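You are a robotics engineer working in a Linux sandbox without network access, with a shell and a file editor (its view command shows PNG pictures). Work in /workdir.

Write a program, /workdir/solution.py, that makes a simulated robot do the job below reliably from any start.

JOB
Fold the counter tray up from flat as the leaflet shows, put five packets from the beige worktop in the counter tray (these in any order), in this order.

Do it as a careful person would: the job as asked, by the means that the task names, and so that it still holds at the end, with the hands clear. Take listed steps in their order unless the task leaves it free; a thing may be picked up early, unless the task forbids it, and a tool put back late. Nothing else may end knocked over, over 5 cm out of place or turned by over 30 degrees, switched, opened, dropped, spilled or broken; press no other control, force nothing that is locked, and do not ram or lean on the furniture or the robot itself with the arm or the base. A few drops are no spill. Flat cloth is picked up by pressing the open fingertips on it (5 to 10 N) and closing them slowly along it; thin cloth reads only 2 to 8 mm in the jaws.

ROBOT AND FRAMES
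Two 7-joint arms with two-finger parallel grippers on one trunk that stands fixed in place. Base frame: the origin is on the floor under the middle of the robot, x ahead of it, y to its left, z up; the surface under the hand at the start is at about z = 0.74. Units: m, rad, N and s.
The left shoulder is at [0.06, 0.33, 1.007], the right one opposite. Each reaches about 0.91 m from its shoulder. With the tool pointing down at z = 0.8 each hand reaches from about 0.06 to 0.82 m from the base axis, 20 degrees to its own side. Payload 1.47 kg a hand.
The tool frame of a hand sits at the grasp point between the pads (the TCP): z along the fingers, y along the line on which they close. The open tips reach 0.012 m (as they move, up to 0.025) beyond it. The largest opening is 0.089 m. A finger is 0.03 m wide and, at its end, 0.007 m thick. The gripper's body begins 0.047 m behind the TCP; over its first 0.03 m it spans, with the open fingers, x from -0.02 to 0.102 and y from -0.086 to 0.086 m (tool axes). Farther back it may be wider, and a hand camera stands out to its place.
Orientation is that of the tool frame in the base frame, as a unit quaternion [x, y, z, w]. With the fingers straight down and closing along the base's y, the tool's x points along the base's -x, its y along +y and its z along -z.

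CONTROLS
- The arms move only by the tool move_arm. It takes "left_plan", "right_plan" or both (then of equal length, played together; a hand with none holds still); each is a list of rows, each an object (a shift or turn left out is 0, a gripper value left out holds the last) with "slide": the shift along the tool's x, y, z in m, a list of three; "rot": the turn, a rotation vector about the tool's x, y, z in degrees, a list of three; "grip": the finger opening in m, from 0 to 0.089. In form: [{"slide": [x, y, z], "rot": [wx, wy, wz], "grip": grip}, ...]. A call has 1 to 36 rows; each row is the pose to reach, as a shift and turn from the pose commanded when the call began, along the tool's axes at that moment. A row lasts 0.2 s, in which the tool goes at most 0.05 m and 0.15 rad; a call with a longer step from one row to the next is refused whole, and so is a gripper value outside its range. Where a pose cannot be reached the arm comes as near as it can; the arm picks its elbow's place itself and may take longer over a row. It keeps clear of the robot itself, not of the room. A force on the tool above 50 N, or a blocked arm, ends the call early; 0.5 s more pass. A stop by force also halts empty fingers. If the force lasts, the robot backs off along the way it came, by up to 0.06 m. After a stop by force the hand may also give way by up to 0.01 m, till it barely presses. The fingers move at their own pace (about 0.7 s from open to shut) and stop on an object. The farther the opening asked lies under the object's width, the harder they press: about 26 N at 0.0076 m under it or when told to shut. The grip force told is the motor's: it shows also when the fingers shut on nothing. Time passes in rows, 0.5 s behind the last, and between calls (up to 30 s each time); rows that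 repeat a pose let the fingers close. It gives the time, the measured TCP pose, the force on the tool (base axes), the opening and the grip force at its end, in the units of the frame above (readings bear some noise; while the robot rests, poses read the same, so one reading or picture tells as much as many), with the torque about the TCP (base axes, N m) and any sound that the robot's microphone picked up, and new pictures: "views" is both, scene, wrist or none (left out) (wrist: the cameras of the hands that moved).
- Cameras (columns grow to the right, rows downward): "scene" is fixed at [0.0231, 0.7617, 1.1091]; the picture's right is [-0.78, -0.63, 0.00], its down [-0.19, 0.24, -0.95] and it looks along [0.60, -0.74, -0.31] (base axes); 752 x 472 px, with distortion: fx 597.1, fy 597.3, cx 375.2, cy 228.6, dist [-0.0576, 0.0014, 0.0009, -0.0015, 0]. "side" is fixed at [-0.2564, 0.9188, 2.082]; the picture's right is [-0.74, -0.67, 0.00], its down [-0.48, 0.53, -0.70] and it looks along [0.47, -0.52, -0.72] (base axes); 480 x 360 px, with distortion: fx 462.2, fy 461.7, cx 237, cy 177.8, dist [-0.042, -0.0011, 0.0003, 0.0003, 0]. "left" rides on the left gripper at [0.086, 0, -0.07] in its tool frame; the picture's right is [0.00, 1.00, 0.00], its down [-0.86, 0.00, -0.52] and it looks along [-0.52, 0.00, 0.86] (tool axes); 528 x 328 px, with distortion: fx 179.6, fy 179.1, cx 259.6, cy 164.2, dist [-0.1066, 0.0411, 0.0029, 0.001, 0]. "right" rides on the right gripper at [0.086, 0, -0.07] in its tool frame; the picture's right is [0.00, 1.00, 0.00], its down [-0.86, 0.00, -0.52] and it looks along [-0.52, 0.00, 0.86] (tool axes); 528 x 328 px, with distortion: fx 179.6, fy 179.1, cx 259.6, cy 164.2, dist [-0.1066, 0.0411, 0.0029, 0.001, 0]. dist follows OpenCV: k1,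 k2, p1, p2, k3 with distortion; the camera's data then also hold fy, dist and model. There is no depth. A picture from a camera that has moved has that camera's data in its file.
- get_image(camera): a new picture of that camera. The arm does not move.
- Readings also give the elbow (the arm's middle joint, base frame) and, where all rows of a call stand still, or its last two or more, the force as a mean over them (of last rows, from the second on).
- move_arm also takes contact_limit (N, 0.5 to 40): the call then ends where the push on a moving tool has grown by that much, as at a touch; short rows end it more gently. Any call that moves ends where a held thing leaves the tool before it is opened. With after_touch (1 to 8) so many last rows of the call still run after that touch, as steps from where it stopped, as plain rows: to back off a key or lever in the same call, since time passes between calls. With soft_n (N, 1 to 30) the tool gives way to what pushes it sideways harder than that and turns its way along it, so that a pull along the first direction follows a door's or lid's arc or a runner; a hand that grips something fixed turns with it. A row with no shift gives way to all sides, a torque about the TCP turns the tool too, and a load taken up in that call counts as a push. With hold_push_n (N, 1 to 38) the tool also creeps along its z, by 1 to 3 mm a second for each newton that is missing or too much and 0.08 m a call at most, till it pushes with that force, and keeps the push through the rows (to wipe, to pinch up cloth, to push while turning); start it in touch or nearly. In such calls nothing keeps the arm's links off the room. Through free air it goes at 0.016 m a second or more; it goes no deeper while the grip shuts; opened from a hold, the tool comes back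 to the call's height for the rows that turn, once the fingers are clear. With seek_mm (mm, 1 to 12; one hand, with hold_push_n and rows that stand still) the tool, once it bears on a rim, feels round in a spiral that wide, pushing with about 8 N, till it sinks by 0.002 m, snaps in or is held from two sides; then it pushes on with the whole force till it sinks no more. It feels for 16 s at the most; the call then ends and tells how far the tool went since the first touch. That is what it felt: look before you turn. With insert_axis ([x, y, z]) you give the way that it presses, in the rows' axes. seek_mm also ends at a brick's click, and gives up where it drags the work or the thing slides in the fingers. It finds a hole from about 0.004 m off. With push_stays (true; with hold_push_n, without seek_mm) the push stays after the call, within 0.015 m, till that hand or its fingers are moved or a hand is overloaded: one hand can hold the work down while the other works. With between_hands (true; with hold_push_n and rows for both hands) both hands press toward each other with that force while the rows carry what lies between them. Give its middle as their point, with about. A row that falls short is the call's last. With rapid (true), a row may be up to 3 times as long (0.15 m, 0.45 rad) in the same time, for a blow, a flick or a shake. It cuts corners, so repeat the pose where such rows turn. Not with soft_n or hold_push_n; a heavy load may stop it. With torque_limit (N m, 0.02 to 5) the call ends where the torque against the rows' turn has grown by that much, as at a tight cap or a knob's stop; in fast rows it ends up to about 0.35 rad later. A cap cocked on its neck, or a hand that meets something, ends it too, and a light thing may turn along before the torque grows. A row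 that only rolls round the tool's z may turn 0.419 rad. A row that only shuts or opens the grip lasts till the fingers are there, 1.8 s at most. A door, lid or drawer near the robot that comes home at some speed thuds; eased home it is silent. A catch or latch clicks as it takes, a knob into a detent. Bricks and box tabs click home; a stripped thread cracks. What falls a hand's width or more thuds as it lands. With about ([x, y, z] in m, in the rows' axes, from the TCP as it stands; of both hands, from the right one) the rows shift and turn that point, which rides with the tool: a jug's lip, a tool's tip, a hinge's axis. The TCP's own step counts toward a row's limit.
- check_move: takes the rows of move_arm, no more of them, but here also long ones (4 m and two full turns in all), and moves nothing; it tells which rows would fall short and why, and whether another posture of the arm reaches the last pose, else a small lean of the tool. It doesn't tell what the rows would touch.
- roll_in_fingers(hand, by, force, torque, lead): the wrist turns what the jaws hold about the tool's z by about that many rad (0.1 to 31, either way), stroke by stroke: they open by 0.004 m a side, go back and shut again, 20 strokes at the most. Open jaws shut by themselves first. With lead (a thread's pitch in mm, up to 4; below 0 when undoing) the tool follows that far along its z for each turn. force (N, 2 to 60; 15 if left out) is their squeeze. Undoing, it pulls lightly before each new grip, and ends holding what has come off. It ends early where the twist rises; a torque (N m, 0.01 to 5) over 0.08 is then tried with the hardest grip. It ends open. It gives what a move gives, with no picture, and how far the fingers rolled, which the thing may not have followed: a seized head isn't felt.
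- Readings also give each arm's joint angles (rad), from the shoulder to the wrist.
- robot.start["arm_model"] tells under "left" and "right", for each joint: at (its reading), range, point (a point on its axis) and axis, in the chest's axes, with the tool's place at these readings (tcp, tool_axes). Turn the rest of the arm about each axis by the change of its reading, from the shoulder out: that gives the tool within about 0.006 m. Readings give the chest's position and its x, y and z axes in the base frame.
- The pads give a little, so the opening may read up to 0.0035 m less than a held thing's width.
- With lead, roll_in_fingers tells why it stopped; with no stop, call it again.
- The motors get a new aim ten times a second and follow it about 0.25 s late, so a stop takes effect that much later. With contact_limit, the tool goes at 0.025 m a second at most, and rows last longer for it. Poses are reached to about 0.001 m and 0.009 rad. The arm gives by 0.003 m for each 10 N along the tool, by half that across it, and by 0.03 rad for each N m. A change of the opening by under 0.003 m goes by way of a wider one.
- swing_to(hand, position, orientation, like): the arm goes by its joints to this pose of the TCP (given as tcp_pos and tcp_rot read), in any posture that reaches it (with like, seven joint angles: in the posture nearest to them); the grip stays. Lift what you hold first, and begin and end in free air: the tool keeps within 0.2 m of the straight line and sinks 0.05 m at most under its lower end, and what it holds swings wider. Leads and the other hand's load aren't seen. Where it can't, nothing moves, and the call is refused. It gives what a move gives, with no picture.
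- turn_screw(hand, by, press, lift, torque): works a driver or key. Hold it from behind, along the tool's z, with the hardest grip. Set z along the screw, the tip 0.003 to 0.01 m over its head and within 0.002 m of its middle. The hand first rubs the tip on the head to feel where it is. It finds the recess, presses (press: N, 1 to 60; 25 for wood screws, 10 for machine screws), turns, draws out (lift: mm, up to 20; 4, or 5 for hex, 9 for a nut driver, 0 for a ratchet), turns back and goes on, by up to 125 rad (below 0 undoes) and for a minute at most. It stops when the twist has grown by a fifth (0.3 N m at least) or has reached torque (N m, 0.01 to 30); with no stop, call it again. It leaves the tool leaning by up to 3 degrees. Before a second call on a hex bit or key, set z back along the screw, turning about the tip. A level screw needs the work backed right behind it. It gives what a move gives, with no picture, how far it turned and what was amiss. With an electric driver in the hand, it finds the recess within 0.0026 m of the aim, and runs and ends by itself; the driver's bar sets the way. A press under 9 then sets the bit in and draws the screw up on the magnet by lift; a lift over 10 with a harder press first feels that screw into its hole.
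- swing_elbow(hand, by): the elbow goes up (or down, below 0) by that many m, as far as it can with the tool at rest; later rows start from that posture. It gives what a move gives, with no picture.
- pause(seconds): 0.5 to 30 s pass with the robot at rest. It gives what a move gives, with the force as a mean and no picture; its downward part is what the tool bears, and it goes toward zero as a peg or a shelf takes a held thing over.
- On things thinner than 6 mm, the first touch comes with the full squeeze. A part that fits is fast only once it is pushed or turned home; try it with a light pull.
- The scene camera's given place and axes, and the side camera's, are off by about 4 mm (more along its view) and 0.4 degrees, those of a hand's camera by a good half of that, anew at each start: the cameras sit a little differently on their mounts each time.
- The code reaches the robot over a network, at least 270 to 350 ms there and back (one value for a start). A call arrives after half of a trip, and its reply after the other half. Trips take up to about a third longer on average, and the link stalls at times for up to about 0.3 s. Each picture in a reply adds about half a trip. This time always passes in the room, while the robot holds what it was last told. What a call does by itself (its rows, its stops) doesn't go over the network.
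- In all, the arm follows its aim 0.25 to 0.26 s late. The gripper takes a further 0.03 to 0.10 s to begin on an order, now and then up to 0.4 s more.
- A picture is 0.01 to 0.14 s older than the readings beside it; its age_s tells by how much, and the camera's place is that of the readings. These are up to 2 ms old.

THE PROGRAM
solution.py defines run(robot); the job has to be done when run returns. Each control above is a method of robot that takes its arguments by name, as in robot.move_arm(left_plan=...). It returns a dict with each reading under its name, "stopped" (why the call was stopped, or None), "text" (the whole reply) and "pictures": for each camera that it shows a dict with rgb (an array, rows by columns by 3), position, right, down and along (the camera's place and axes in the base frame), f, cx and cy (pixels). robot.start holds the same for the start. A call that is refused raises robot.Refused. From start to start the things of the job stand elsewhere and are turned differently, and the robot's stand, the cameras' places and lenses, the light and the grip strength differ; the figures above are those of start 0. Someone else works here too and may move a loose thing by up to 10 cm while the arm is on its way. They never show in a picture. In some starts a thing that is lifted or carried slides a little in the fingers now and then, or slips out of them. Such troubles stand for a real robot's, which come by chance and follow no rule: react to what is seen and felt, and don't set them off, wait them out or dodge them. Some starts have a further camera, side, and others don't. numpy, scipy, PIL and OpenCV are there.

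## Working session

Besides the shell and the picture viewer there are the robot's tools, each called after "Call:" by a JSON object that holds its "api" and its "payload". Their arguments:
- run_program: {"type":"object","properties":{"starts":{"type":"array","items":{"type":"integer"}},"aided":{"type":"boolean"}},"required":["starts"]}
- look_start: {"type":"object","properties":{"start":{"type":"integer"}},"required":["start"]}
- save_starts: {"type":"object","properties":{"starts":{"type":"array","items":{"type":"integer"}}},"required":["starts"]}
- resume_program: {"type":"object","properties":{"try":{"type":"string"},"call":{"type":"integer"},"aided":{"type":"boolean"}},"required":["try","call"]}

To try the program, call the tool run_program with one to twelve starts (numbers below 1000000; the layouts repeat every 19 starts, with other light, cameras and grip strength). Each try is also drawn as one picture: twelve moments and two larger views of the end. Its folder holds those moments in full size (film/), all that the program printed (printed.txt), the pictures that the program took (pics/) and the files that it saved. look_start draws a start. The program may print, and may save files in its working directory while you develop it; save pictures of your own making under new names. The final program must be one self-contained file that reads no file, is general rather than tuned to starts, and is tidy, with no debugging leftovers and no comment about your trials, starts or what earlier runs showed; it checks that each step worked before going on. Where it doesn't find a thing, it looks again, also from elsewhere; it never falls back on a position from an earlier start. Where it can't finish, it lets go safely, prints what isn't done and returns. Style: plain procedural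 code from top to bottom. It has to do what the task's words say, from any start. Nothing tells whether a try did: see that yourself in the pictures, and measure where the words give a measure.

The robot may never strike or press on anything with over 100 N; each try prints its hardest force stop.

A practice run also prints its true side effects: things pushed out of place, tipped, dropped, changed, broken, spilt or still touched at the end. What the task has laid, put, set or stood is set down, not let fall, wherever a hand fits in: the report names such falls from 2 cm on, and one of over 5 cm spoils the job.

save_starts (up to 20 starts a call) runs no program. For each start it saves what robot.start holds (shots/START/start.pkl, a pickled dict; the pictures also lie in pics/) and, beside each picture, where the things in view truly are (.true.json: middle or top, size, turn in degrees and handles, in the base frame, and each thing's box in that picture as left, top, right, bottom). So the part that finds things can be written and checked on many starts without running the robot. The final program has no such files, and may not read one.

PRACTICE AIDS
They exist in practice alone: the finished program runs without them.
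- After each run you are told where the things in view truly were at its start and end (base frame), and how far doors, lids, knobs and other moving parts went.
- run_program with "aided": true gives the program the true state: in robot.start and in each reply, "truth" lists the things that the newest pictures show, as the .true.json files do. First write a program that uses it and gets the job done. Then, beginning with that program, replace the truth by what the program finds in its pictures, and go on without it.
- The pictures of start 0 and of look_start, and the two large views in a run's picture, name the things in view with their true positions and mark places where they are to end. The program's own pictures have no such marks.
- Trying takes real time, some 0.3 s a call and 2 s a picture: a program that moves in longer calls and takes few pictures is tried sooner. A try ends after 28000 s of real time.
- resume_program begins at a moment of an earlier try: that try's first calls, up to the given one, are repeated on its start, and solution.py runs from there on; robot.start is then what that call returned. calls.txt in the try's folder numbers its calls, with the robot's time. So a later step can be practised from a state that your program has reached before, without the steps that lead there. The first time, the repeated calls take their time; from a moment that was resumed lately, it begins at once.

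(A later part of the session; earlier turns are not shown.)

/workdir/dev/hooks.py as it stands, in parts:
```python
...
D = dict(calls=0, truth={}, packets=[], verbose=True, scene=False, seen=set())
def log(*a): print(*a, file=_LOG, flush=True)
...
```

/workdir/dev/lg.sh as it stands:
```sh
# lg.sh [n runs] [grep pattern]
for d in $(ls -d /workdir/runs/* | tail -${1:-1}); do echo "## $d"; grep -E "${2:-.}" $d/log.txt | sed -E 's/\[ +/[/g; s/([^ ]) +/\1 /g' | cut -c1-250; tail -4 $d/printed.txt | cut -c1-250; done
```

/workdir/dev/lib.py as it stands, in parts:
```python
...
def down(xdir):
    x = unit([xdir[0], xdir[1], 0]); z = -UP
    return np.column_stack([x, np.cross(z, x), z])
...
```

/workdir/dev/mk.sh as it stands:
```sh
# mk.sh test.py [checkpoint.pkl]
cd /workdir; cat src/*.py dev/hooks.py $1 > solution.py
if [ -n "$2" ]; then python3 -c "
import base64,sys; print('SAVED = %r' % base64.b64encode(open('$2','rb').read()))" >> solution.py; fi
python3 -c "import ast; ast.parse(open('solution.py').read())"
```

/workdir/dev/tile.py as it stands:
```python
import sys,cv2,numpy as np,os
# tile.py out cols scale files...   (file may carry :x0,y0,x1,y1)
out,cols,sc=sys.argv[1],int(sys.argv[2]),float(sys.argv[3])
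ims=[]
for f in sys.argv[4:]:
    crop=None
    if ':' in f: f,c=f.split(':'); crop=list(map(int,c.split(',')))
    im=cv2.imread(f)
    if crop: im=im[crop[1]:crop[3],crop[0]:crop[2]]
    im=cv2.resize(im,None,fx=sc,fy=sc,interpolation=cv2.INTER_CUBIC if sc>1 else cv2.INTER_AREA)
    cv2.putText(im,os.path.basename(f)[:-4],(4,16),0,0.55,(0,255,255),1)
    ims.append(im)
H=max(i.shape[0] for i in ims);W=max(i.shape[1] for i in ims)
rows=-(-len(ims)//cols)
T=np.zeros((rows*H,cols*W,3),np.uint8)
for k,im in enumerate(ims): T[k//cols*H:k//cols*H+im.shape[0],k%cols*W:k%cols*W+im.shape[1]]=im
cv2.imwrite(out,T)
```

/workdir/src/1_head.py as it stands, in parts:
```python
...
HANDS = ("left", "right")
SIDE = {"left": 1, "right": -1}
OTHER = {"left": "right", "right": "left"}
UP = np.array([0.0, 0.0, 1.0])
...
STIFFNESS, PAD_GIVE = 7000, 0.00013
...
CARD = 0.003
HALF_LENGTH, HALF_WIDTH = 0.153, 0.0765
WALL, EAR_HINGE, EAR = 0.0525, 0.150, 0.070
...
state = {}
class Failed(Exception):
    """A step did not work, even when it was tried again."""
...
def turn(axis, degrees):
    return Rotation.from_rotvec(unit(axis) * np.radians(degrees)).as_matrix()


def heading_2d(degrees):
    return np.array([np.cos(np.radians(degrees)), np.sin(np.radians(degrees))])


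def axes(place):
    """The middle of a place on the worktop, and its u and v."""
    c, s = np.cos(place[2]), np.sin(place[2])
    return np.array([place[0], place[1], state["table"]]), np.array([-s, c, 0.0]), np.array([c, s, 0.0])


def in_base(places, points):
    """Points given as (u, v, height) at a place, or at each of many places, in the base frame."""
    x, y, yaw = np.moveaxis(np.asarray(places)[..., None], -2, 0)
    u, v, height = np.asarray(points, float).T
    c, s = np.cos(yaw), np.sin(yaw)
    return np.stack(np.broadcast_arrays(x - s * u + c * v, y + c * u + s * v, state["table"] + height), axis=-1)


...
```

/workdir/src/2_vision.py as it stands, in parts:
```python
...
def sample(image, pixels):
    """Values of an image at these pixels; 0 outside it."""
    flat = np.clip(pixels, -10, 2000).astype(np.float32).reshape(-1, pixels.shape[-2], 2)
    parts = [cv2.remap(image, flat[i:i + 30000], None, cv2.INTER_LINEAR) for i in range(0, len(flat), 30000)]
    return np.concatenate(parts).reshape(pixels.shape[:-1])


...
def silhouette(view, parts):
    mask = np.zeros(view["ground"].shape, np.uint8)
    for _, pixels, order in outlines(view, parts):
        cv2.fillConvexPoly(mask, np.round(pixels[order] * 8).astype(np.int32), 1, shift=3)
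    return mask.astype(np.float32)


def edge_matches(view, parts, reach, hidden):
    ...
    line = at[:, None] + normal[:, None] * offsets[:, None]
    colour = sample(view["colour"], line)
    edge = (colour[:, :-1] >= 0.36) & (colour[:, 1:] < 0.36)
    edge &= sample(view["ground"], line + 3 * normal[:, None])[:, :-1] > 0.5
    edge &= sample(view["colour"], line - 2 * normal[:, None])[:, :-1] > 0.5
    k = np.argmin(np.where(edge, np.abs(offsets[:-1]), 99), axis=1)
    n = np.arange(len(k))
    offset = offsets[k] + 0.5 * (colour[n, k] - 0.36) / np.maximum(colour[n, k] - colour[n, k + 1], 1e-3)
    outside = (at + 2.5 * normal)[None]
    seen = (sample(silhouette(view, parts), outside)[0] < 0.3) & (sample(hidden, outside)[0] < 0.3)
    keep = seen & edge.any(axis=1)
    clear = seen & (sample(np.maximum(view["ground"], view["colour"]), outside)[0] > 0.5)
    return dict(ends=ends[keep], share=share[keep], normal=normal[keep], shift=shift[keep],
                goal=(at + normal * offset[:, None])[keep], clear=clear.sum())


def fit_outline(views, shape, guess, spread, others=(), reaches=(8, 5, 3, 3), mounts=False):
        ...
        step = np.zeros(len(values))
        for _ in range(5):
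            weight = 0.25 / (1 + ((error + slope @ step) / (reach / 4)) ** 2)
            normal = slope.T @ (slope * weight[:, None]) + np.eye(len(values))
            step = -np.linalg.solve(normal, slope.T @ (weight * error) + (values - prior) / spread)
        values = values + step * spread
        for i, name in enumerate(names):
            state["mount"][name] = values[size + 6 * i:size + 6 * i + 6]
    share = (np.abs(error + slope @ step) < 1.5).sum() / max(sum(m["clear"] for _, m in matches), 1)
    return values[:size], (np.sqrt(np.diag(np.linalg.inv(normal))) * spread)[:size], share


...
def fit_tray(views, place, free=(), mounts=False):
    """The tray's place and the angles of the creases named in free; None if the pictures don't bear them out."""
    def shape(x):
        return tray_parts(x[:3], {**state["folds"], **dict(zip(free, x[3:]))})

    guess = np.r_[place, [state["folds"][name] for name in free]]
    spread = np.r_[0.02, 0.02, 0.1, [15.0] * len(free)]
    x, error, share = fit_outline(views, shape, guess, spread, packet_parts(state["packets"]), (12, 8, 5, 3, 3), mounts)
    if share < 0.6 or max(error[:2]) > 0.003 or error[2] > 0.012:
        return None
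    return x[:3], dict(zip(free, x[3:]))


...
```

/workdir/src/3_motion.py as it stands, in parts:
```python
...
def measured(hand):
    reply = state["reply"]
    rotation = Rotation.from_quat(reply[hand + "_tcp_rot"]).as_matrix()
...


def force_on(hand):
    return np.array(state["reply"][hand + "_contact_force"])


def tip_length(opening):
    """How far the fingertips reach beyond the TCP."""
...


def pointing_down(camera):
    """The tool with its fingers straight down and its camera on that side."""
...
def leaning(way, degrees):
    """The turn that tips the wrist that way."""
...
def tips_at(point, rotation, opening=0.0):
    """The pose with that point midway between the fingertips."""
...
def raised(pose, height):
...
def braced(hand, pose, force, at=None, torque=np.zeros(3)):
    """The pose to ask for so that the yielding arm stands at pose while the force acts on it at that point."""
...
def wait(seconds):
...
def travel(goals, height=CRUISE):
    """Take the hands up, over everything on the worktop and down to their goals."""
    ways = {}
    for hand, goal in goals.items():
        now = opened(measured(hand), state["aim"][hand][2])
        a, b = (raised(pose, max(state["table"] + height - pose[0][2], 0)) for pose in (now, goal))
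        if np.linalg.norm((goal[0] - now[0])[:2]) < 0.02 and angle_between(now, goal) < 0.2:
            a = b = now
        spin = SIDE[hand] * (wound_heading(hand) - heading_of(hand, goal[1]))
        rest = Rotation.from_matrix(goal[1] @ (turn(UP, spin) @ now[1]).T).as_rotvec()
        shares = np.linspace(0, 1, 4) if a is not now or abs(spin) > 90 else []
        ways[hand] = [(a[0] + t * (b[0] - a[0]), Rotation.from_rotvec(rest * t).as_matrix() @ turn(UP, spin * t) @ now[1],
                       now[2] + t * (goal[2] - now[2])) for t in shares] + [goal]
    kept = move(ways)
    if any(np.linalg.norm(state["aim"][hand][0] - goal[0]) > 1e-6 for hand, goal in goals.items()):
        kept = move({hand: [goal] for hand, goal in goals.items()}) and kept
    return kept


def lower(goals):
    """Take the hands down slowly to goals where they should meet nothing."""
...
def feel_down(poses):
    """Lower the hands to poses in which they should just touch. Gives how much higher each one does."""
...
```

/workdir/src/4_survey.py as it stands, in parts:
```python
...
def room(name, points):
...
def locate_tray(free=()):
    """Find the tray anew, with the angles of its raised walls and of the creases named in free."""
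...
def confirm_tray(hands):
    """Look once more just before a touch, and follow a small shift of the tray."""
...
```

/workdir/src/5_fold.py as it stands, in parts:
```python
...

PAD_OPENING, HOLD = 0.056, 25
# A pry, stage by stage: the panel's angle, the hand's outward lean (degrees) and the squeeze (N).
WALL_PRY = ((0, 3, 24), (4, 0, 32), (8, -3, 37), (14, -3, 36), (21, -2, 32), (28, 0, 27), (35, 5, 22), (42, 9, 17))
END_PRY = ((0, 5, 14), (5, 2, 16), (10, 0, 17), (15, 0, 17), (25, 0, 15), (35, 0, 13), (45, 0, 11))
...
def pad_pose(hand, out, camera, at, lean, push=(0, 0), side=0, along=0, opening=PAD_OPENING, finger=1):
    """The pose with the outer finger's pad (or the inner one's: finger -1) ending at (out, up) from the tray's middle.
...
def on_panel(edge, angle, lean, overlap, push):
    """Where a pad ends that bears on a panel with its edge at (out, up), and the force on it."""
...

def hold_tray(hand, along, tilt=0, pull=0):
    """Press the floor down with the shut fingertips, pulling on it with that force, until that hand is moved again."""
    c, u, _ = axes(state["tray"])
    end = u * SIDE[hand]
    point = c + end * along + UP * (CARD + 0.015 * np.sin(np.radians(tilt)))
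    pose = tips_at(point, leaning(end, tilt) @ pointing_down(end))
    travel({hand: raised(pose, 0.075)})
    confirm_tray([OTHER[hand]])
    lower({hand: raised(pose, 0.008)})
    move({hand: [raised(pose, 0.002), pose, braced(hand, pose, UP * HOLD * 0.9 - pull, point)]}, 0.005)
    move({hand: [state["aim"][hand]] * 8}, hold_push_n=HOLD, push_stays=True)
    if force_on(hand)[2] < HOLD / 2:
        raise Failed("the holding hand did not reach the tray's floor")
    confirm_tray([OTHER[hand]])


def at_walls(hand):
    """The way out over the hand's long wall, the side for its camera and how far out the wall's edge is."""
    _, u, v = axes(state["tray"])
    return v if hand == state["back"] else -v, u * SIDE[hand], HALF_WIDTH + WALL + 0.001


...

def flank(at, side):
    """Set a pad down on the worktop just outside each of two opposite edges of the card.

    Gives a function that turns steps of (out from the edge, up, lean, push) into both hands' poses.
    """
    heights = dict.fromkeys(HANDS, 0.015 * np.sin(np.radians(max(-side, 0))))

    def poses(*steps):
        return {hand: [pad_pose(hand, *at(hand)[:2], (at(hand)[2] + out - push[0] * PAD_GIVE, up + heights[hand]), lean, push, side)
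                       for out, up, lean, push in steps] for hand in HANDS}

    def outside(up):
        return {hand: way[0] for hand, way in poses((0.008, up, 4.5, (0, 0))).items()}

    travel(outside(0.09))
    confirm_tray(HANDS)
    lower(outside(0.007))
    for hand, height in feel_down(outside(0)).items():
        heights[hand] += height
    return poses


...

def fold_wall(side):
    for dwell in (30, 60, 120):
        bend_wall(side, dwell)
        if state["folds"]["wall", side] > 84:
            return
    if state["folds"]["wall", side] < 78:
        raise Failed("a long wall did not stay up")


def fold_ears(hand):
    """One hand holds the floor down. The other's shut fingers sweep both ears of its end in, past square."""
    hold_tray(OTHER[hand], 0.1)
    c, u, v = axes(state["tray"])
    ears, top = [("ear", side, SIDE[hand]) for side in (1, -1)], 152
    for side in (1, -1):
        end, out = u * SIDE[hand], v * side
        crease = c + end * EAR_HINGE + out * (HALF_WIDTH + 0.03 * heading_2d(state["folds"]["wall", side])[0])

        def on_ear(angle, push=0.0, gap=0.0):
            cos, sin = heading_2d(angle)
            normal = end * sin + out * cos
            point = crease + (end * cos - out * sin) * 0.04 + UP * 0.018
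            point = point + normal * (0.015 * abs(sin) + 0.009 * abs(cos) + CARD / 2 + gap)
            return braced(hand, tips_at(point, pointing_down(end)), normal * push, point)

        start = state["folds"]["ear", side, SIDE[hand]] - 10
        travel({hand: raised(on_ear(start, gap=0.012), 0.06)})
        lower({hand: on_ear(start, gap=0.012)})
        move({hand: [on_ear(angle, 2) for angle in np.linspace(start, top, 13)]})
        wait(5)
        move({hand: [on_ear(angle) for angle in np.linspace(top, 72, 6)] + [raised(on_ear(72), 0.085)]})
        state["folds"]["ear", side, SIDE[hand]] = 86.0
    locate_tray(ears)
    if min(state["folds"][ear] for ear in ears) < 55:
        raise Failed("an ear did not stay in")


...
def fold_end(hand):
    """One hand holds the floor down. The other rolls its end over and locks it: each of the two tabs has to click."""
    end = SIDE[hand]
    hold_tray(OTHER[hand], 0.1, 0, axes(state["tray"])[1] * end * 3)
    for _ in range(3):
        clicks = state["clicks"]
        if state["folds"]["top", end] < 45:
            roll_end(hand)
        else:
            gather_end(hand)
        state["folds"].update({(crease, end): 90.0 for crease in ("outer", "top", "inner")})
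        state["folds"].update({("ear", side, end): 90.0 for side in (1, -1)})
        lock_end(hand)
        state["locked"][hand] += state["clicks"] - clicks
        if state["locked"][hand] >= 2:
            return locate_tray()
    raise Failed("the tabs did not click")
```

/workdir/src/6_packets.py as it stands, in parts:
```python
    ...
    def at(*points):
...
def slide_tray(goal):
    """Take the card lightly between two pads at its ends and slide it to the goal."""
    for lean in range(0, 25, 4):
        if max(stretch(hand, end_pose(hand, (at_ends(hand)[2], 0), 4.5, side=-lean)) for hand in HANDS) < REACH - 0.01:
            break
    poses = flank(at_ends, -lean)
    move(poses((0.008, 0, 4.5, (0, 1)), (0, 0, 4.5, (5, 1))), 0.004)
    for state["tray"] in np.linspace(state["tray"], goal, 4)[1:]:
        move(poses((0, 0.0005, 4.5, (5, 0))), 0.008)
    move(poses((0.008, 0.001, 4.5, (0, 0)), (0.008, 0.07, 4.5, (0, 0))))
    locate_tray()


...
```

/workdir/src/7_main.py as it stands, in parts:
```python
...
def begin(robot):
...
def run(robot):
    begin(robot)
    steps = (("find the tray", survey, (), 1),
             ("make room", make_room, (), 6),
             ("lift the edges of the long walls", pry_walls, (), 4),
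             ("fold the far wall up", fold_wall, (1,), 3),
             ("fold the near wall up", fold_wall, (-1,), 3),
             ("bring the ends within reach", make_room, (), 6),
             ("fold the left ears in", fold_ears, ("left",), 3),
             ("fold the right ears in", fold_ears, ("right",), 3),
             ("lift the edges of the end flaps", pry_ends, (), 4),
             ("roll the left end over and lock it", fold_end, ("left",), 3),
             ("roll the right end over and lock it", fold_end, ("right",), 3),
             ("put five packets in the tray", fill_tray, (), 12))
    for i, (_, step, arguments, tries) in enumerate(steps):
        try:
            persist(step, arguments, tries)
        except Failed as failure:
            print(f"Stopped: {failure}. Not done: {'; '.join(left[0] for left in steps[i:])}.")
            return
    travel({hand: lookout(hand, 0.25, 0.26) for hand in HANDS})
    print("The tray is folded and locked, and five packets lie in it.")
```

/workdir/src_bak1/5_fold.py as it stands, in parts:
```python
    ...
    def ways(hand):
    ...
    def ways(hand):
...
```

```bash
cd /workdir && sh dev/lg.sh 1 'J|W |STOP|FAIL' | cut -c1-250 | tail -n +4
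```

```text
    J 98 l [73.9 50.2 -76.6 94.1 50. 77.3 60.7] p [597.4 139.5 910.1] F [1 0 0] r [25.8 24.8 3. 124.2 42.9 20.2 98.9] p [524.9 -60.8 771. ] F [5 0 20]
    J 99 l [73.9 50.2 -76.6 94.1 50. 77.3 60.7] p [597.4 139.5 910.2] F [0 0 0] r [26. 24.9 2.8 124.1 42.7 20.3 99.2] p [525.1 -60.8 770.9] F [3 -2 25]
    J 101 l [119.6 50.9 -84.5 131.1 68. 49.2 64.1] p [442.8 36.8 836.6] F [0 0 -1] r [25.9 24.9 2.8 124.1 42.7 20.3 99.2] p [525.1 -60.8 770.9] F [3 -2 24]
    J 102 l [113.6 52.7 -74. 130.9 76.1 43.4 59.7] p [442.6 36.6 780.9] F [0 0 0] r [26. 24.9 2.8 124.1 42.7 20.3 99.2] p [525.1 -60.8 770.9] F [3 -2 26]
    J 103 l [112.9 52.9 -73.3 130.7 76.7 43.1 59.3] p [443.8 37.2 777.5] F [0 0 0] r [26. 24.9 2.8 124.1 42.7 20.3 99.2] p [525. -60.8 770.9] F [3 -2 24]
      STOP 104 stopped in row 9 (right hand): the force on the tool passed its limit at 50 N (the readings are from after the stop); the commande
    J 104 l [110.8 52.3 -74.1 128.9 76.2 45.4 58.2] p [454.3 34.7 785.7] F [0 2 -1] r [26.1 24.8 2.6 124.1 42.5 20.2 99.5] p [527. -61.7 772.2] F [0 0 3]
FAILED stopped in row 9 (right hand): the force on the tool passed its limit at 50 N (the readings are from after the stop); the commanded pose is now the measured one
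```

```bash
cd /workdir && cat > tmp/e.py <<'E'
import pickle,glob,sys
exec(''.join(open(f).read() for f in sorted(glob.glob('/workdir/src/*.py'))))
np.set_printoptions(precision=0,suppress=True,linewidth=200)
for f in sys.argv[1:]:
    state.update(pickle.load(open(f,'rb'))[1])
    pts=[(0.153,-0.0765,0),(-0.153,-0.0765,0),(0.206,-0.0765,0),(-0.206,-0.0765,0),(0.263,-0.07,0),(-0.263,-0.07,0),(0.15,-0.129,0),(-0.15,-0.129,0)]
    print(f,state['tray']*(1000,1000,57.3),room('to_edge',in_base(state['tray'],pts))*1000)
E
python3 tmp/e.py runs/064_start4/cp_71.pkl runs/064_start4/cp_93.pkl runs/064_start1/cp_{96,119,138,160,199,215}.pkl runs/064_start2/cp_{96,122,218,245,273}.pkl runs/063_start0/cp_*.pkl; grep -l "passed its limit" runs/*/log.txt
```

```text
runs/064_start4/cp_71.pkl [545. -20. -19.] [201.  83. 220.  64. 249.  49. 152.  36.]
runs/064_start4/cp_93.pkl [543. -19. -20.] [201.  79. 220.  60. 251.  43. 152.  33.]
runs/064_start1/cp_96.pkl [577. -99. -22.] [148.  34. 168.   9. 195.   0.  98.   0.]
runs/064_start1/cp_119.pkl [570. -95. -24.] [148.  23. 169.   1. 199.   0.  99.   0.]
runs/064_start1/cp_138.pkl [558. -94. -25.] [138.  10. 160.   0. 189.   0.  89.   0.]
runs/064_start1/cp_160.pkl [556. -51.  -6.] [80. 50. 85. 42. 97. 41. 27.  0.]
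runs/064_start1/cp_199.pkl [537. -50.  -3.] [54. 37. 57. 31. 67. 33.  2.  0.]
runs/064_start1/cp_215.pkl [537. -52.  -3.] [53. 37. 56. 30. 66. 33.  1.  0.]
runs/064_start2/cp_96.pkl [515.   9.  10.] [101. 130.  95. 137.  97. 150.  49.  78.]
runs/064_start2/cp_122.pkl [510.  10.  12.] [ 90. 132.  82. 140.  81. 156.  38.  80.]
runs/064_start2/cp_218.pkl [494.  10.  14.] [ 69. 122.  59. 133.  57. 150.  17.  71.]
runs/064_start2/cp_245.pkl [489.   8.  13.] [ 66. 115.  57. 124.  55. 141.  14.  63.]
runs/064_start2/cp_273.pkl [482.  11.  13.] [ 59. 109.  50. 119.  48. 135.   7.  56.]
runs/063_start0/cp_114.pkl [503.  48. -21.] [172.  61. 191.  42. 218.  27. 122.  13.]
runs/063_start0/cp_12.pkl [540.  69. -15.] [192. 111. 205.  98. 227.  89. 140.  62.]
runs/063_start0/cp_135.pkl [495.  48. -19.] [157.  59. 174.  42. 198.  30. 106.  10.]
runs/063_start0/cp_154.pkl [487.  50. -19.] [149.  51. 166.  34. 190.  22.  98.   2.]
runs/063_start0/cp_169.pkl [486.  49. -19.] [147.  49. 164.  32. 188.  20.  96.   1.]
runs/063_start0/cp_195.pkl [481.  45. -18.] [141.  45. 158.  28. 182.  16.  91.   0.]
runs/063_start0/cp_222.pkl [474.  47. -18.] [134.  38. 151.  22. 175.  10.  83.   0.]
runs/063_start0/cp_294.pkl [474.  47. -18.] [134.  38. 150.  22. 174.  10.  83.   0.]
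runs/063_start0/cp_55.pkl [514.  49. -19.] [176.  78. 193.  61. 217.  49. 125.  29.]
runs/063_start0/cp_70.pkl [513.  50. -19.] [176.  75. 194.  57. 219.  44. 126.  26.]
runs/063_start0/cp_90.pkl [510.  50. -20.] [176.  71. 195.  53. 221.  39. 126.  23.]
runs/017_start10/log.txt
runs/018_start10/log.txt
runs/029_start10/log.txt
runs/036_start10/log.txt
runs/038_start10/log.txt
runs/039_start10/log.txt
runs/048_start0/log.txt
runs/052_start0/log.txt
runs/054_start0/log.txt
runs/055_start0/log.txt
runs/064_start1/log.txt
runs/064_start4/log.txt
runs/065_start4/log.txt
runs/066_start4/log.txt
runs/067_start4/log.txt
runs/068_start4/log.txt
runs/069_start4/log.txt
```

```bash
cd /workdir && for r in 017_start10 018_start10 029_start10 036_start10 038_start10 039_start10 048_start0 052_start0 054_start0 055_start0; do echo "# $r"; grep -B1 -A1 "passed its limit" runs/$r/log.txt | sed -E 's/\[ +/[/g; s/([^ ]) +/\1 /g; s/the force on the tool passed its limit//; s/\(the readings.*//' | cut -c1-170 | head -3; done; head -c 1500 shots/4/pics/000_scene.true.json
```

```text
# 017_start10
[squeeze] t=19.9 l p [0.5945 0.0208 0.7607] err [9.9 6.3 5. ] f [11.5 5.8 4.4] tq [0.05, -0.44, 0.02] gap 0.0730/8 | r p [0.5123 -0.0388 0.7707] err [-0.8 2.7 7.5] f [-8.
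[45] t=21.2 l p [0.5902 0.0199 0.7614] err [24.6 7.9 -24.2] f [-0.5 1. 1.6] tq [-0.03, -0.05, -0.01] gap 0.0700/0 | r p [0.5142 -0.0399 0.7712] err [1.3 1.5 8.2] f [-0.4 
      fw=1.3 tray [0.499, -0.023, 0.741] 105.0 tilt 0
# 018_start10
[hold] t=39.5 r p [0.4965 -0.0413 0.7707] err [8.6 4.9 16.8] f [4. 3.8 22.2] tq [0.04, -0.1, -0.01] gap 0.0000/22 
[65] t=40.8 l p [0.634 0.0228 0.769 ] err [38.8 4.9 -27.9] f [0.2 -0.8 0.9] tq [0.05, -0.03, -0.03] gap 0.0000/22 | r p [0.4959 -0.0417 0.771 ] err [3.5 5.2 14.2] f [-1.1
      bw=53.2 fw=17.3 row=0.3 tray [0.494, -0.021, 0.741] 104.0 tilt 0
# 029_start10
[hold] t=282.0 r p [0.5169 -0.1194 0.768 ] err [8.2 3.3 16. ] f [3.5 2.2 21.4] tq [-0.17, -0.15, 0.05] gap 0.0000/22 
[B20] t=284.4 l p [0.4198 0.2306 0.7968] err [-0.6 7.2 -8.6] f [0. 0.2 0.1] tq [0.03, -0.01, 0.0] gap 0.0000/22 stopped in row 8 (right hand):  at 50 N 
      bw=79.9 fw=81.0 lbe=85.5 lfe=87.9 low=0.3 lwt=3.1 riw=10.5 tray [0.495, -0.032, 0.741] 106.0 tilt 0
# 036_start10
   59 fold_wall:19 l e f[6 -5 25] g0 | r e[-0.1 -0.8 0.9] f[0 0 1] g56 W 84 16 | L E -1 -0 F 0 -0 -0 | R E -1 -0 F 0 -0 -0
      STOP 60 stopped in row 7 (left hand):  at 50 N 
   61 fold_wall:20 r e[5.5 -75.6 -6.1] f[-1 -1 -1] g56 W 84 23 | L E -1 -0 F 0 -0 -0 | R E -1 -0 F 0 -0 -0
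# 038_start10
  located 50 [506 -14 15] err [0.4 0. -0. ] wall1=94 ear11=-42 ear1-1=-41 || W 95 16 | L E -40 0 F 0 -0 -0 | R E -40 -0 F 0 -0 -0
      STOP 52 stopped in row 10 (left hand):  at 50 N 
# 039_start10
   61 fold_wall:17 l e f[5 -3 21] g0 | r e[1.2 0.7 -0.9] f[0 0 0] g56 W 94 16 | L E -36 -0 F 0 -0 -0 | R E -36 -0 F 0 -0 -0
      STOP 62 stopped in row 20 (left hand):  at 50 N 
   63 fold_wall:19 l e f[0 3 4] g0 | r e[4.4 -61. 6.8] f[-2 -1 -1] g56 W 93 30 | L E -36 -0 F 0 -0 -0 | R E -36 -0 F 0 -0 -0 tilt 2
# 048_start0
   40 slide_tray:9 l e[0.4 1.2 -0.2] f[0 -3 8] g0.0/20 | r e[-0.3 -0.3 -0.3] f[-2 -2 8] g0.1/20 
      STOP 41 stopped in row 7 (right hand):  at 50 N 
   41 slide_tray:12 l e[1.3 2.9 3.9] f[0 1 1] g0.0/21 | r e[3.8 3.6 3.2] f[0 0 0] g0.1/22 
# 052_start0
   47 slide_tray:12 l e[2.9 2.9 5.5] f[4 1 9] g0.0/20 | r e[0.5 1. 4.4] f[2 2 7] g0.0/20 
      STOP 48 stopped in row 2 (left hand):  at 50 N 
   48 slide_tray:12 l e[16.1 9.5 5.7] f[0 0 2] g0.0/20 | r e[13.4 13. 4.6] f[0 0 0] g0.0/21 
# 054_start0
  felt {'r': np.float64(-0.9), 'l': np.float64(-2.3)}
      STOP 115 stopped in row 3 (right hand):  at 50 N 
RES 0.003 8 {} 1 ['8/6', 'STOP'] [42.1 33.9 63.9] [40.1 32.9 63.9]
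# 055_start0
      STOP 39 stopped in row 2 (right hand): the force on the tool changed by as much as was asked; the commanded pose now lies on the row's lin
      STOP 40 stopped in row 3 (right hand):  at 50 N 
RES 15 0 0 [-2.1 -2.4] ['6/6', 'T2/6', 'T-0/6', 'STOP'] [28.1 24.9 30.4] [20.1 19.9 30.4]
{"time_s": 0.0, "things": [{"name": "counter tray", "centre": [0.581, -0.022, 0.741], "size": [0.306, 0.153, 0.003], "yaw": 68.0, "tilt": 0, "foot_top_z": [0.74, 0.743], "box": [326, 242, 436, 313]}, {"name": "packet", "centre": [0.441, 0.365, 0.76], "size": [0.076, 0.044, 0.04], "yaw": -97.0, "tilt": 0, "foot_top_z": [0.74, 0.78], "box": [220, 217, 248, 238]}, {"name": "counter tray inside", "top": [0.577, -0.02, 0.743], "size": [0.262, 0.126], "yaw": 68.0}, {"name": "packet", "centre": [0.719, -0.268, 0.76], "size": [0.076, 0.044, 0.04], "yaw": -93.0, "tilt": 0, "foot_top_z": [0.74, 0.78], "box": [488, 276, 532, 305]}, {"name": "packet", "centre": [0.7, 0.298, 0.76], "size": [0.076, 0.044, 0.04], "yaw": -86.0, "tilt": 0, "foot_top_z": [0.74, 0.78], "box": [320, 203, 352, 223]}, {"name": "packet", "centre": [0.51, -0.358, 0.76], "size": [0.076, 0.044, 0.04], "yaw": -98.0, "tilt": 0, "foot_top_z": [0.74, 0.78], "box": [445, 329, 494, 363]}, {"name": "packet", "centre": [0.509, 0.263, 0.76], "size": [0.076, 0.044, 0.04], "yaw": -64.0, "tilt": 0, "foot_top_z": [0.74, 0.78], "box": [261, 223, 297, 244]}, {"name": "counter tray left back ear", "centre": [0.417, -0.154, 0.741], "handles": [[0.41, -0.184, 0.741]], "moves": "turns", "axis": [-0.93, 0.38, 0.0], "pivot": [0.428, -0.122, 0.741], "now": 0.0, "shut_open": [90.0, 0.0], "box": [333, 312, 367, 336]}, {"name": "counter tray right back ear", "centre": [0.555, 0.187, 0.741], "handles": [[0.57, 0.214, 0.741]], "moves": "turns",
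```

```bash
cd /workdir && cat dev/showfit.py; ls runs/064*/fit_*
```

```text
import sys,pickle
exec(open('/workdir/src/1_head.py').read()+open('/workdir/src/2_vision.py').read())
np.set_printoptions(precision=3,suppress=True,linewidth=200)
views,place,free,st,truth=pickle.load(open(sys.argv[1],'rb')); state.update(st); views=[{k:(x.astype(np.float32) if getattr(x,'dtype',0)==np.float16 else x) for k,x in w.items()} for w in views]
shape=lambda x: tray_parts(x[:3],{**state['folds'],**dict(zip(free,x[3:]))})
guess=np.r_[place,[state['folds'][n] for n in free]]
x,err,share=fit_outline(views,shape,guess,np.r_[.02,.02,.1,[15.]*len(free)],packet_parts(state['packets']),(12,8,5,3,3))
print(guess,x,err,share,truth.get('counter tray'))
ims=[]
for v in views:
    im=np.dstack([v['ground']*120+v['bright']*.3,v['bright']*.6+v['yellow']*100,v['colour']*200+v['bright']*.2]).clip(0,255).astype(np.uint8)
    im=cv2.resize(im,None,fx=2,fy=2)
    for _,px,o in outlines(v,shape(x)+packet_parts(state['packets'])): cv2.polylines(im,[np.round(px[o]*2+.5).astype(np.int32)],True,(255,255,255),1)
    m=edge_matches(v,shape(x),3,np.zeros_like(v['ground']))
    if m:
        for g in m['goal']: cv2.circle(im,tuple(np.round(g*2+.5).astype(int)),1,(0,255,0),-1)
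    ims.append(im[:570])
cv2.imwrite('/workdir/tmp/a.png',np.vstack(ims))
runs/064_start1/fit_238.pkl
runs/064_start1/fit_259.pkl
runs/064_start1/fit_282.pkl
runs/064_start2/fit_399.pkl
runs/064_start3/fit_128.pkl
runs/064_start3/fit_152.pkl
runs/064_start4/fit_128.pkl
runs/064_start4/fit_152.pkl
```

```bash
cd /workdir && i=0; for f in 064_start2/fit_399 064_start3/fit_128 064_start4/fit_128; do python3 dev/showfit.py runs/$f.pkl | cut -c1-200; cp tmp/a.png tmp/s$i.png; i=$((i+1)); done; python3 dev/tile.py tmp/a.png 3 0.62 tmp/s0.png tmp/s1.png tmp/s2.png
```

```text
[0.48  0.011 0.237] [0.482 0.01  0.237] [0.    0.    0.004] 0.5590909090909091 {'name': 'counter tray', 'centre': [0.481, 0.011, 0.741], 'size': [0.306, 0.153, 0.003], 'yaw': 103.0, 'tilt': 0, 'foot_t
[ 0.525  0.024 -0.381] [ 0.524  0.023 -0.377] [0.001 0.002 0.003] 0.5054054054054054 {'name': 'counter tray', 'centre': [0.524, 0.024, 0.741], 'size': [0.306, 0.153, 0.003], 'yaw': -112.0, 'tilt': 0, 
[ 0.553 -0.024 -0.404] [ 0.552 -0.023 -0.407] [0.    0.    0.001] 0.5630434782608695 {'name': 'counter tray', 'centre': [0.552, -0.025, 0.741], 'size': [0.306, 0.153, 0.003], 'yaw': 67.0, 'tilt': 0, '
```

View /workdir/tmp/a.png

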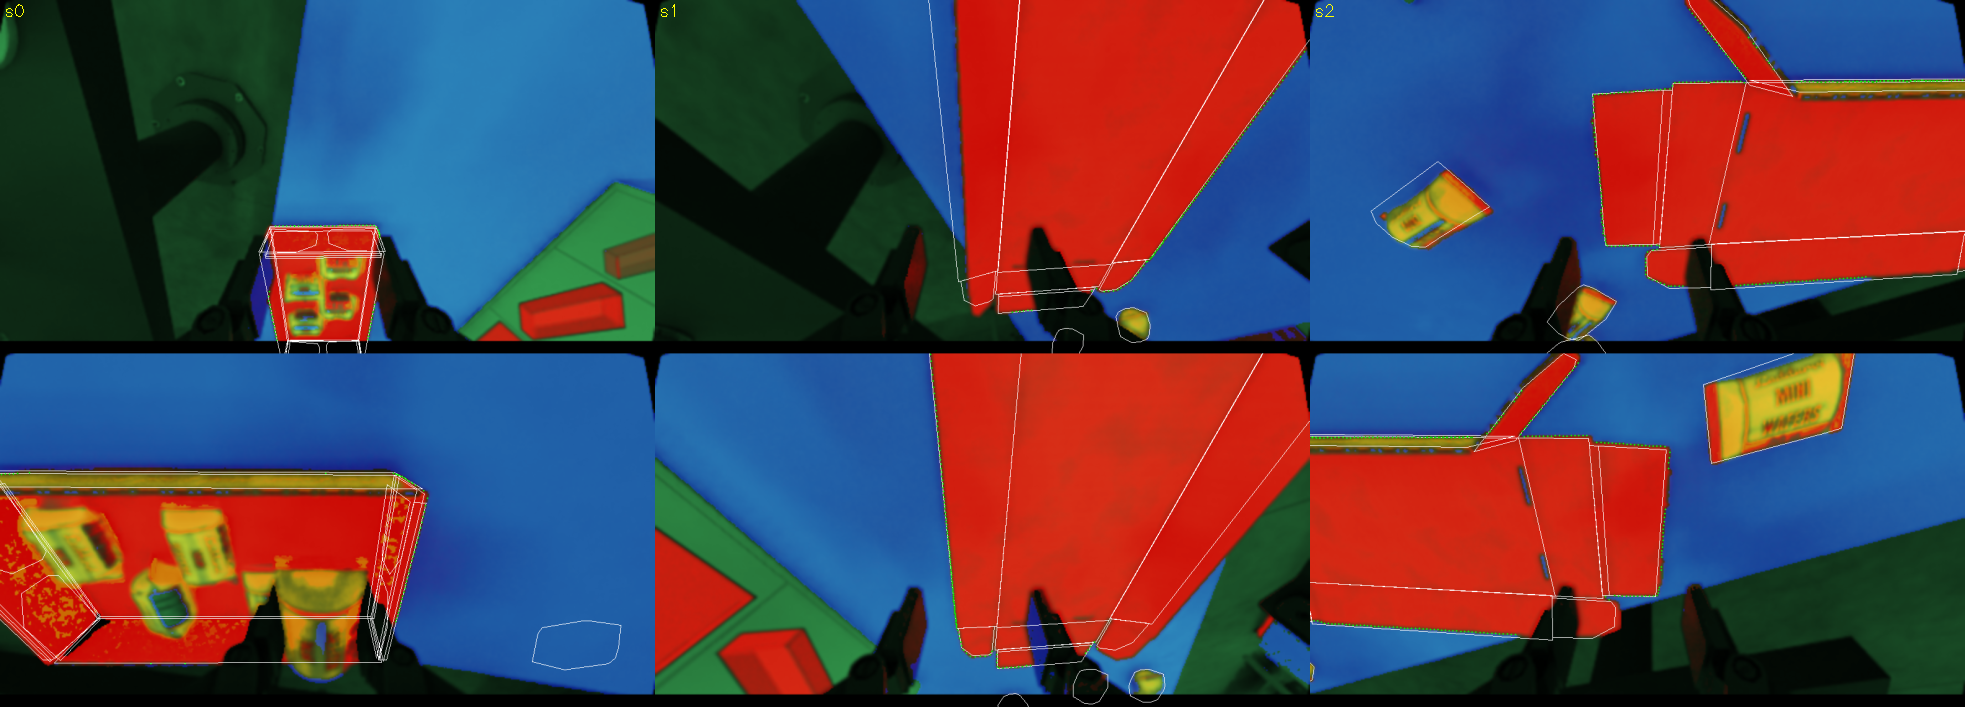

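```bash
cd /workdir && rm -rf src_bak3 && cp -r src src_bak3 && python3 - <<'E'
def sub(p, *pairs):
    s=open(p).read()
    for a,b in pairs:
        assert s.count(a)==1,(p,a,s.count(a))
        s=s.replace(a,b)
    open(p,'w').write(s)

sub('src/2_vision.py',
('''    outside = (at + 2.5 * normal)[None]
    seen = (sample(silhouette(view, parts), outside)[0] < 0.3) & (sample(hidden, outside)[0] < 0.3)
    keep = seen & edge.any(axis=1)
    clear = seen & (sample(np.maximum(view["ground"], view["colour"]), outside)[0] > 0.5)
    return dict(ends=ends[keep], share=share[keep], normal=normal[keep], shift=shift[keep],
                goal=(at + normal * offset[:, None])[keep], clear=clear.sum())
''','''    mask, (near, outside, inside) = silhouette(view, parts), (at + np.multiply.outer((2.5, 5, -5), normal))[:, None]
    seen = sample(np.maximum(mask, hidden), near)[0] < 0.3
    keep = seen & edge.any(axis=1)
    wrong = np.maximum(sample(view["colour"] * (1 - mask) * (1 - hidden), outside), sample(view["ground"] * mask, inside))[0] > 0.5
    return dict(ends=ends[keep], share=share[keep], normal=normal[keep], shift=shift[keep],
                goal=(at + normal * offset[:, None])[keep], wrong=(seen & wrong & ~keep).sum())
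'''),
('''    share = (np.abs(error + slope @ step) < 1.5).sum() / max(sum(m["clear"] for _, m in matches), 1)
''','''    share = len(error) / (len(error) + sum(m["wrong"] for _, m in matches))
'''),
('''    if share < 0.6 or''','''    if share < 0.85 or'''))

sub('src/3_motion.py',
('''        ways[hand] = [(a[0] + t * (b[0] - a[0]), Rotation.from_rotvec(rest * t).as_matrix() @ turn(UP, spin * t) @ now[1],
                       now[2] + t * (goal[2] - now[2])) for t in shares] + [goal]
''','''        ways[hand] = [now] * 2 * int(np.linalg.norm(force_on(hand)) > 4)
        ways[hand] += [(a[0] + t * (b[0] - a[0]), Rotation.from_rotvec(rest * t).as_matrix() @ turn(UP, spin * t) @ now[1],
                        now[2] + t * (goal[2] - now[2])) for t in shares] + [goal]
'''))

s=open('src/5_fold.py').read()
a=s.index('def hold_tray'); b=s.index('def at_walls')
s=s[:a]+'''def countering(hand, push=0):
    """The aim at which the holding hand presses the floor down and takes up that sideways push, so that nothing slides."""
    position, rotation, _ = measured(hand)
    return braced(hand, state["aim"][hand], UP * HOLD + push - force_on(hand), position + rotation[:, 2] * tip_length(0))


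def hold_tray(hand, along, tilt=0):
    """Press the floor down with the shut fingertips."""
    c, u, _ = axes(state["tray"])
    end = u * SIDE[hand]
    point = c + end * along + UP * (CARD + 0.015 * np.sin(np.radians(tilt)))
    pose = tips_at(point, leaning(end, tilt) @ pointing_down(end))
    travel({hand: raised(pose, 0.075)})
    confirm_tray([OTHER[hand]])
    lower({hand: raised(pose, 0.008)})
    move({hand: [raised(pose, 0.002), pose] + [braced(hand, pose, UP * HOLD * 0.7, point)] * 3}, 0.005)
    if force_on(hand)[2] < 4:
        raise Failed("the holding hand did not reach the tray's floor")
    for _ in range(2):
        move({hand: [countering(hand)] * 4}, 0.005)
    confirm_tray([OTHER[hand]])


'''+s[b:]
a=s.index('def flank'); b=s.index('def fold_wall')
s=s[:a]+'''def flank(hands, at, side):
    """Set a pad of each hand down on the worktop just outside its edge of the card.

    Gives a function that turns steps of (out from the edge, up, lean, push) into these hands' poses.
    """
    heights = dict.fromkeys(hands, 0.015 * np.sin(np.radians(max(-side, 0))))

    def poses(*steps):
        return {hand: [pad_pose(hand, *at(hand)[:2], (at(hand)[2] + out - push[0] * PAD_GIVE, up + heights[hand]), lean, push, side)
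                       for out, up, lean, push in steps] for hand in hands}

    def outside(up):
        return {hand: way[0] for hand, way in poses((0.008, up, 4.5, (0, 0))).items()}

    travel(outside(0.09))
    confirm_tray(hands)
    lower(outside(0.007))
    for hand, height in feel_down(outside(0)).items():
        heights[hand] += height
    return poses


def pry(hand, at, stages, side):
    """Push a flat panel's edge against the holding hand and bend it up, so that a finger can get under it afterward."""
    def arc(angle, lean, squeeze):
        return (*(WALL * heading_2d(angle) - (WALL, 0)), lean, (squeeze, 0))

    def push(*steps):
        move({**poses(*steps), OTHER[hand]: [countering(OTHER[hand], -at(hand)[0] * step[3][0]) for step in steps]}, 0.005)

    poses = flank([hand], at, side)
    push((0.008, 0, 4.5, (0, 3)), (0.001, 0, 4.5, (0, 3)), (0, 0, stages[0][1], (stages[0][2], 2.5)))
    push(*[arc(*stage) for stage in stages[1:]])
    lifted = force_on(hand) @ at(hand)[0] > 3
    push(arc(30, 5, 5), arc(15, 5, 0), (0.011, 0.014, 5, (0, 0)))
    if not lifted:
        raise Failed("an edge of the card stayed flat")


def bend_wall(side, dwell):
    """One hand holds the floor down. The other bends a long wall over well past upright, as card springs back."""
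    hand, top = state["back"] if side == 1 else OTHER[state["back"]], 148

    def on_wall(angle, push, gap=0.0):
        edge = (HALF_WIDTH + gap, CARD / 2) + WALL * heading_2d(angle)
        overlap = np.interp(angle, (20, 60, 80, 110), (0.011, 0.016, 0.016, 0.011))
        tilt = np.interp(angle, (25, 90), (0, 16))
        return pad_pose(hand, *at_walls(hand)[:2], *on_panel(edge, angle, 14, overlap, push), tilt, 0.018)

    def sweep(angles, pushes, step):
        move({hand: [on_wall(angle, push) for angle, push in zip(angles, pushes)],
              OTHER[hand]: [countering(OTHER[hand], -at_walls(hand)[0] * min(push, 9)) for push in pushes]}, step)

    hold_tray(OTHER[hand], 0.035, 22)
    if state["folds"]["wall", side] < 8:
        pry(hand, at_walls, WALL_PRY, 6)
        state["folds"]["wall", side] = 14.0
    else:
        travel({hand: raised(on_wall(state["folds"]["wall", side], 0, 0.008), 0.06)})
    start = state["folds"]["wall", side]
    lower({hand: raised(on_wall(start, 0, 0.008), 0.004)})
    move({hand: [on_wall(start, 0, 0.008)]}, 0.004)
    angles = np.linspace(start, top, 24)
    sweep(angles, np.interp(angles, (start, start + 10, 50, 130, top), (1, 5, 8, 8, 12)), 0.004)
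    for push in range(14, 30, 2):
        if np.linalg.norm(force_on(hand)) < 18:
            move({hand: [on_wall(top, push)]})
    wait(dwell)
    sweep(np.linspace(top, 78, 6), np.zeros(6), 0.04)
    move({hand: [raised(on_wall(78, 0, 0.005), 0.06)]})
    state["folds"].update({("wall", side): 90.0, ("ear", side, 1): -15.0, ("ear", side, -1): -15.0})
    locate_tray([("ear", side, 1), ("ear", side, -1)])


'''+s[b:]
s=s.replace('''PAD_OPENING, HOLD = 0.056, 25''','''PAD_OPENING, HOLD = 0.056, 28''')
s=s.replace("((0, 3, 24), (4, 0, 32), (8, -3, 37), (14, -3, 36), (21, -2, 32), (28, 0, 27), (35, 5, 22), (42, 9, 17))","((0, 5, 15), (4, 5, 16), (8, 5, 16), (14, 5, 16), (21, 6, 15), (28, 7, 14), (35, 8, 13), (42, 9, 12))")
s=s.replace('''    hold_tray(OTHER[hand], 0.1, 0, axes(state["tray"])[1] * end * 3)
''','''    hold_tray(OTHER[hand], 0.1)
    if state["folds"]["inner", end] < 5:
        pry(hand, at_ends, END_PRY, 0)
        state["folds"]["inner", end] = 12.0
''')
open('src/5_fold.py','w').write(s)
sub('src/6_packets.py',("flank(at_ends, -lean)","flank(HANDS, at_ends, -lean)"))
sub('src/7_main.py',('''             ("lift the edges of the long walls", pry_walls, (), 4),
''',''),('''             ("lift the edges of the end flaps", pry_ends, (), 4),
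''',''))
E
cat > dev/t.py <<'E'
def run(robot):
    begin(robot)
    global move
    m = move
    def split(ways, step=0.04, **o):
        n = len(list(ways.values())[0])
        if len(ways) == 2 and n in (7, 24) and sys._getframe(1).f_code.co_name in ('push', 'sweep'):
            k = 1 if n == 7 else 3
            for i in range(0, n, k):
                m({h: w[i:i + k] for h, w in ways.items()}, step, **o)
                state['robot'].get_image(camera='scene'); log('      ', angles()[:9], D['truth']['counter tray']['centre'], D['truth']['counter tray']['yaw'])
            return True
        return m(ways, step, **o)
    move = split
    try: locate_tray(); bend_wall(1, 1); bend_wall(-1, 1)
    except Failed as e: log('FAILED', e); state['robot'].get_image(camera='scene'); log(angles())
E
sh dev/mk.sh dev/t.py runs/064_start3/cp_55.pkl
```

```text
(no output)
```

Call:
{"api": "resume_program", "payload": {"try": "064_start3", "call": 55, "aided": true}}

```text
start 3: the program ran to its end; ended at 131 s after 20 calls; force stops 1, the hardest at 50 N; side effects: counter tray is still touched; picture: runs/070_start3/film.png
truly, at the start (base frame, m): counter tray middle [0.597, 0.04, 0.741], turned -113.0 degrees; packet middle [0.455, 0.416, 0.76], turned -97.0 degrees; counter tray inside top [0.6, 0.039, 0.743], turned -113.0 degrees; packet middle [0.553, 0.356, 0.76], turned -106.0 degrees; packet middle [0.565, -0.295, 0.76], turned -85.0 degrees; packet middle [0.472, -0.268, 0.76], turned -111.0 degrees; packet middle [0.695, 0.38, 0.76], turned -88.0 degrees; counter tray left front ear middle [0.574, 0.25, 0.741], turned to 0.0 degrees (shut 90.0, open 0.0); counter tray left inner wall middle [0.689, 0.261, 0.741], turned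 to 0.0 degrees (shut 90.0, open 0.0); counter tray left wall top middle [0.677, 0.234, 0.741], turned to 0.0 degrees (shut 90.0, open 0.0); counter tray left outer wall middle [0.666, 0.206, 0.741], turned to 0.0 degrees (shut 90.0, open 0.0); counter tray right front ear middle [0.432, -0.091, 0.741], turned to 0.0 degrees (shut 90.0, open 0.0); counter tray front wall middle [0.501, 0.08, 0.741], turned to 0.0 degrees (shut 90.0, open 0.0); counter tray right outer wall middle [0.527, -0.126, 0.741], turned to 0.0 degrees (shut 90.0, open 0.0); counter tray right wall top middle [0.516, -0.153, 0.741], turned to 0.0 degrees (shut 90.0, open 0.0); counter tray right inner wall middle [0.505, -0.181, 0.741], turned to 0.0 degrees (shut 90.0, open 0.0)
truly, at the end (base frame, m): counter tray middle [0.532, 0.023, 0.741], turned -112.0 degrees; packet middle [0.566, -0.324, 0.76], turned -86.0 degrees; counter tray inside top [0.536, 0.022, 0.743], turned -112.0 degrees; packet middle [0.443, -0.343, 0.76], turned -111.0 degrees; packet middle [0.455, 0.416, 0.76], turned -97.0 degrees; packet middle [0.695, 0.38, 0.76], turned -88.0 degrees; packet middle [0.553, 0.356, 0.76], turned -106.0 degrees; counter tray back wall middle [0.627, -0.016, 0.741], turned to 0.0 degrees (shut 90.0, open 0.0); counter tray front wall middle [0.436, 0.062, 0.742], turned to 0.1 degrees (shut 90.0, open 0.0); counter tray left outer wall middle [0.6, 0.19, 0.742], turned to 0.2 degrees (shut 90.0, open 0.0); counter tray left wall top middle [0.611, 0.218, 0.742], turned to 0.0 degrees (shut 90.0, open 0.0); counter tray left back ear middle [0.696, 0.156, 0.742], turned to 0.0 degrees (shut 90.0, open 0.0); counter tray left front ear middle [0.507, 0.232, 0.742], turned to 0.1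 degrees (shut 90.0, open 0.0); counter tray right back ear middle [0.557, -0.186, 0.742], turned to 0.1 degrees (shut 90.0, open 0.0); counter tray left inner wall middle [0.622, 0.245, 0.742], turned to -0.0 degrees (shut 90.0, open 0.0); counter tray right outer wall middle [0.464, -0.143, 0.742], turned to 0.0 degrees (shut 90.0, open 0.0)
truly, parts that move: counter tray left front ear turns from 90 (shut) to 0 (open) degrees: 0 at the start, 0 to 0.1 on the way, 0.1 at the end; counter tray left inner wall turns from 90 (shut) to 0 (open) degrees: 0 at the start, 0 to 0 on the way, -0 at the end; counter tray left wall top turns from 90 (shut) to 0 (open) degrees: 0 at the start, 0 to 0 on the way, 0 at the end; counter tray left outer wall turns from 90 (shut) to 0 (open) degrees: 0 at the start, 0 to 0.2 on the way, 0.2 at the end; counter tray right front ear turns from 90 (shut) to 0 (open) degrees: 0 at the start, 0 to 0 on the way, 0 at the end; counter tray front wall turns from 90 (shut) to 0 (open) degrees: 0 at the start, 0 to 0.1 on the way, 0.1 at the end; counter tray right outer wall turns from 90 (shut) to 0 (open) degrees: 0 at the start, 0 to 0 on the way, 0 at the end; counter tray right wall top turns from 90 (shut) to 0 (open) degrees: 0 at the start, 0 to 0 on the way, 0 at the end
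```

```bash
cd /workdir && sh dev/lg.sh 1 | cut -c1-170
```

```text
## /workdir/runs/070_start3
   57 split:8 l e[0. -0.9 0. ] f[0 -1 1] g55.9/0 | r e[-0.5 0.4 0.3] f[0 0 0] g55.3/0 
  located 59 [535 20 -21] err [0.2 -0.1 -0.5] share 1.00 sd [0.3 0.3 0.1] wall-1=0 wall1=0 || W ? ? | L E 0 0 F -0 0 -0 | R E 0 ? F 0 0 0
   60 split:8 l e[-1.4 -0.9 0.8] f[0 0 0] g0.2/20 
  confirmed err [-0.5 -0.8 -0.3] share 0.98 sd [0.7 0.4 0.2]
   62 split:8 l e[-1.8 -0.2 -0.1] f[0 1 -1] g0.2/20 
   63 split:8 l e[-2.3 4. 8.2] f[-1 4 10] g0.2/22 
   64 split:8 l e[-3.9 7.6 14.3] f[-2 4 21] g0.2/22 
   65 split:8 l e[-3.8 8. 16. ] f[-2 5 22] g0.2/22 
  confirmed err [-0.1 -1.5 -0.3] share 0.98 sd [0.7 0.4 0.2]
   67 split:8 l e f[-3 3 24] g0.2/22 | r e[-1.3 -1. -2.2] f[0 -1 -1] g55.3/0 
  confirmed err [0.3 -0.8 -0.3] share 0.98 sd [0.8 2. 0.2]
   69 split:8 l e f[-2 3 23] g0.2/22 | r e[0.2 -0.2 0.3] f[0 0 -1] g55.3/0 
   70 split:8 l e f[-3 4 23] g0.2/22 | r e[0. -1.4 0.1] f[1 0 0] g55.3/0 
   71 split:8 l e f[-3 3 24] g0.2/22 | r e[-0.1 -1.5 1.1] f[0 0 0] g55.3/0 
   72 split:8 l e f[-2 4 24] g0.2/23 | r e[0.3 -0.6 2.1] f[1 -1 3] g55.3/0 
  felt {'r': np.float64(0.4)}
   73 split:8 l e[-4.6 0.3 11.7] f[0 -9 22] g0.2/22 | r e[-3. 12.2 8.4] f[0 13 7] g57.7/7 
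      STOP 74 stopped in row 2 (left hand): the force on the tool passed its limit at 50 N (the readings are from after the stop); the commanded
   74 split:5 l e[-4.7 -0. 12.7] f[0 0 1] g0.2/20 | r e[-3.9 11.3 3.2] f[0 -1 1] g55.5/0 
FAILED stopped in row 2 (left hand): the force on the tool passed its limit at 50 N (the readings are from after the stop); the commanded pose is now the measured one
W 0 0 | L E 0 0 F 0 0 -0 | R E 0 0 F 0 0 0
```

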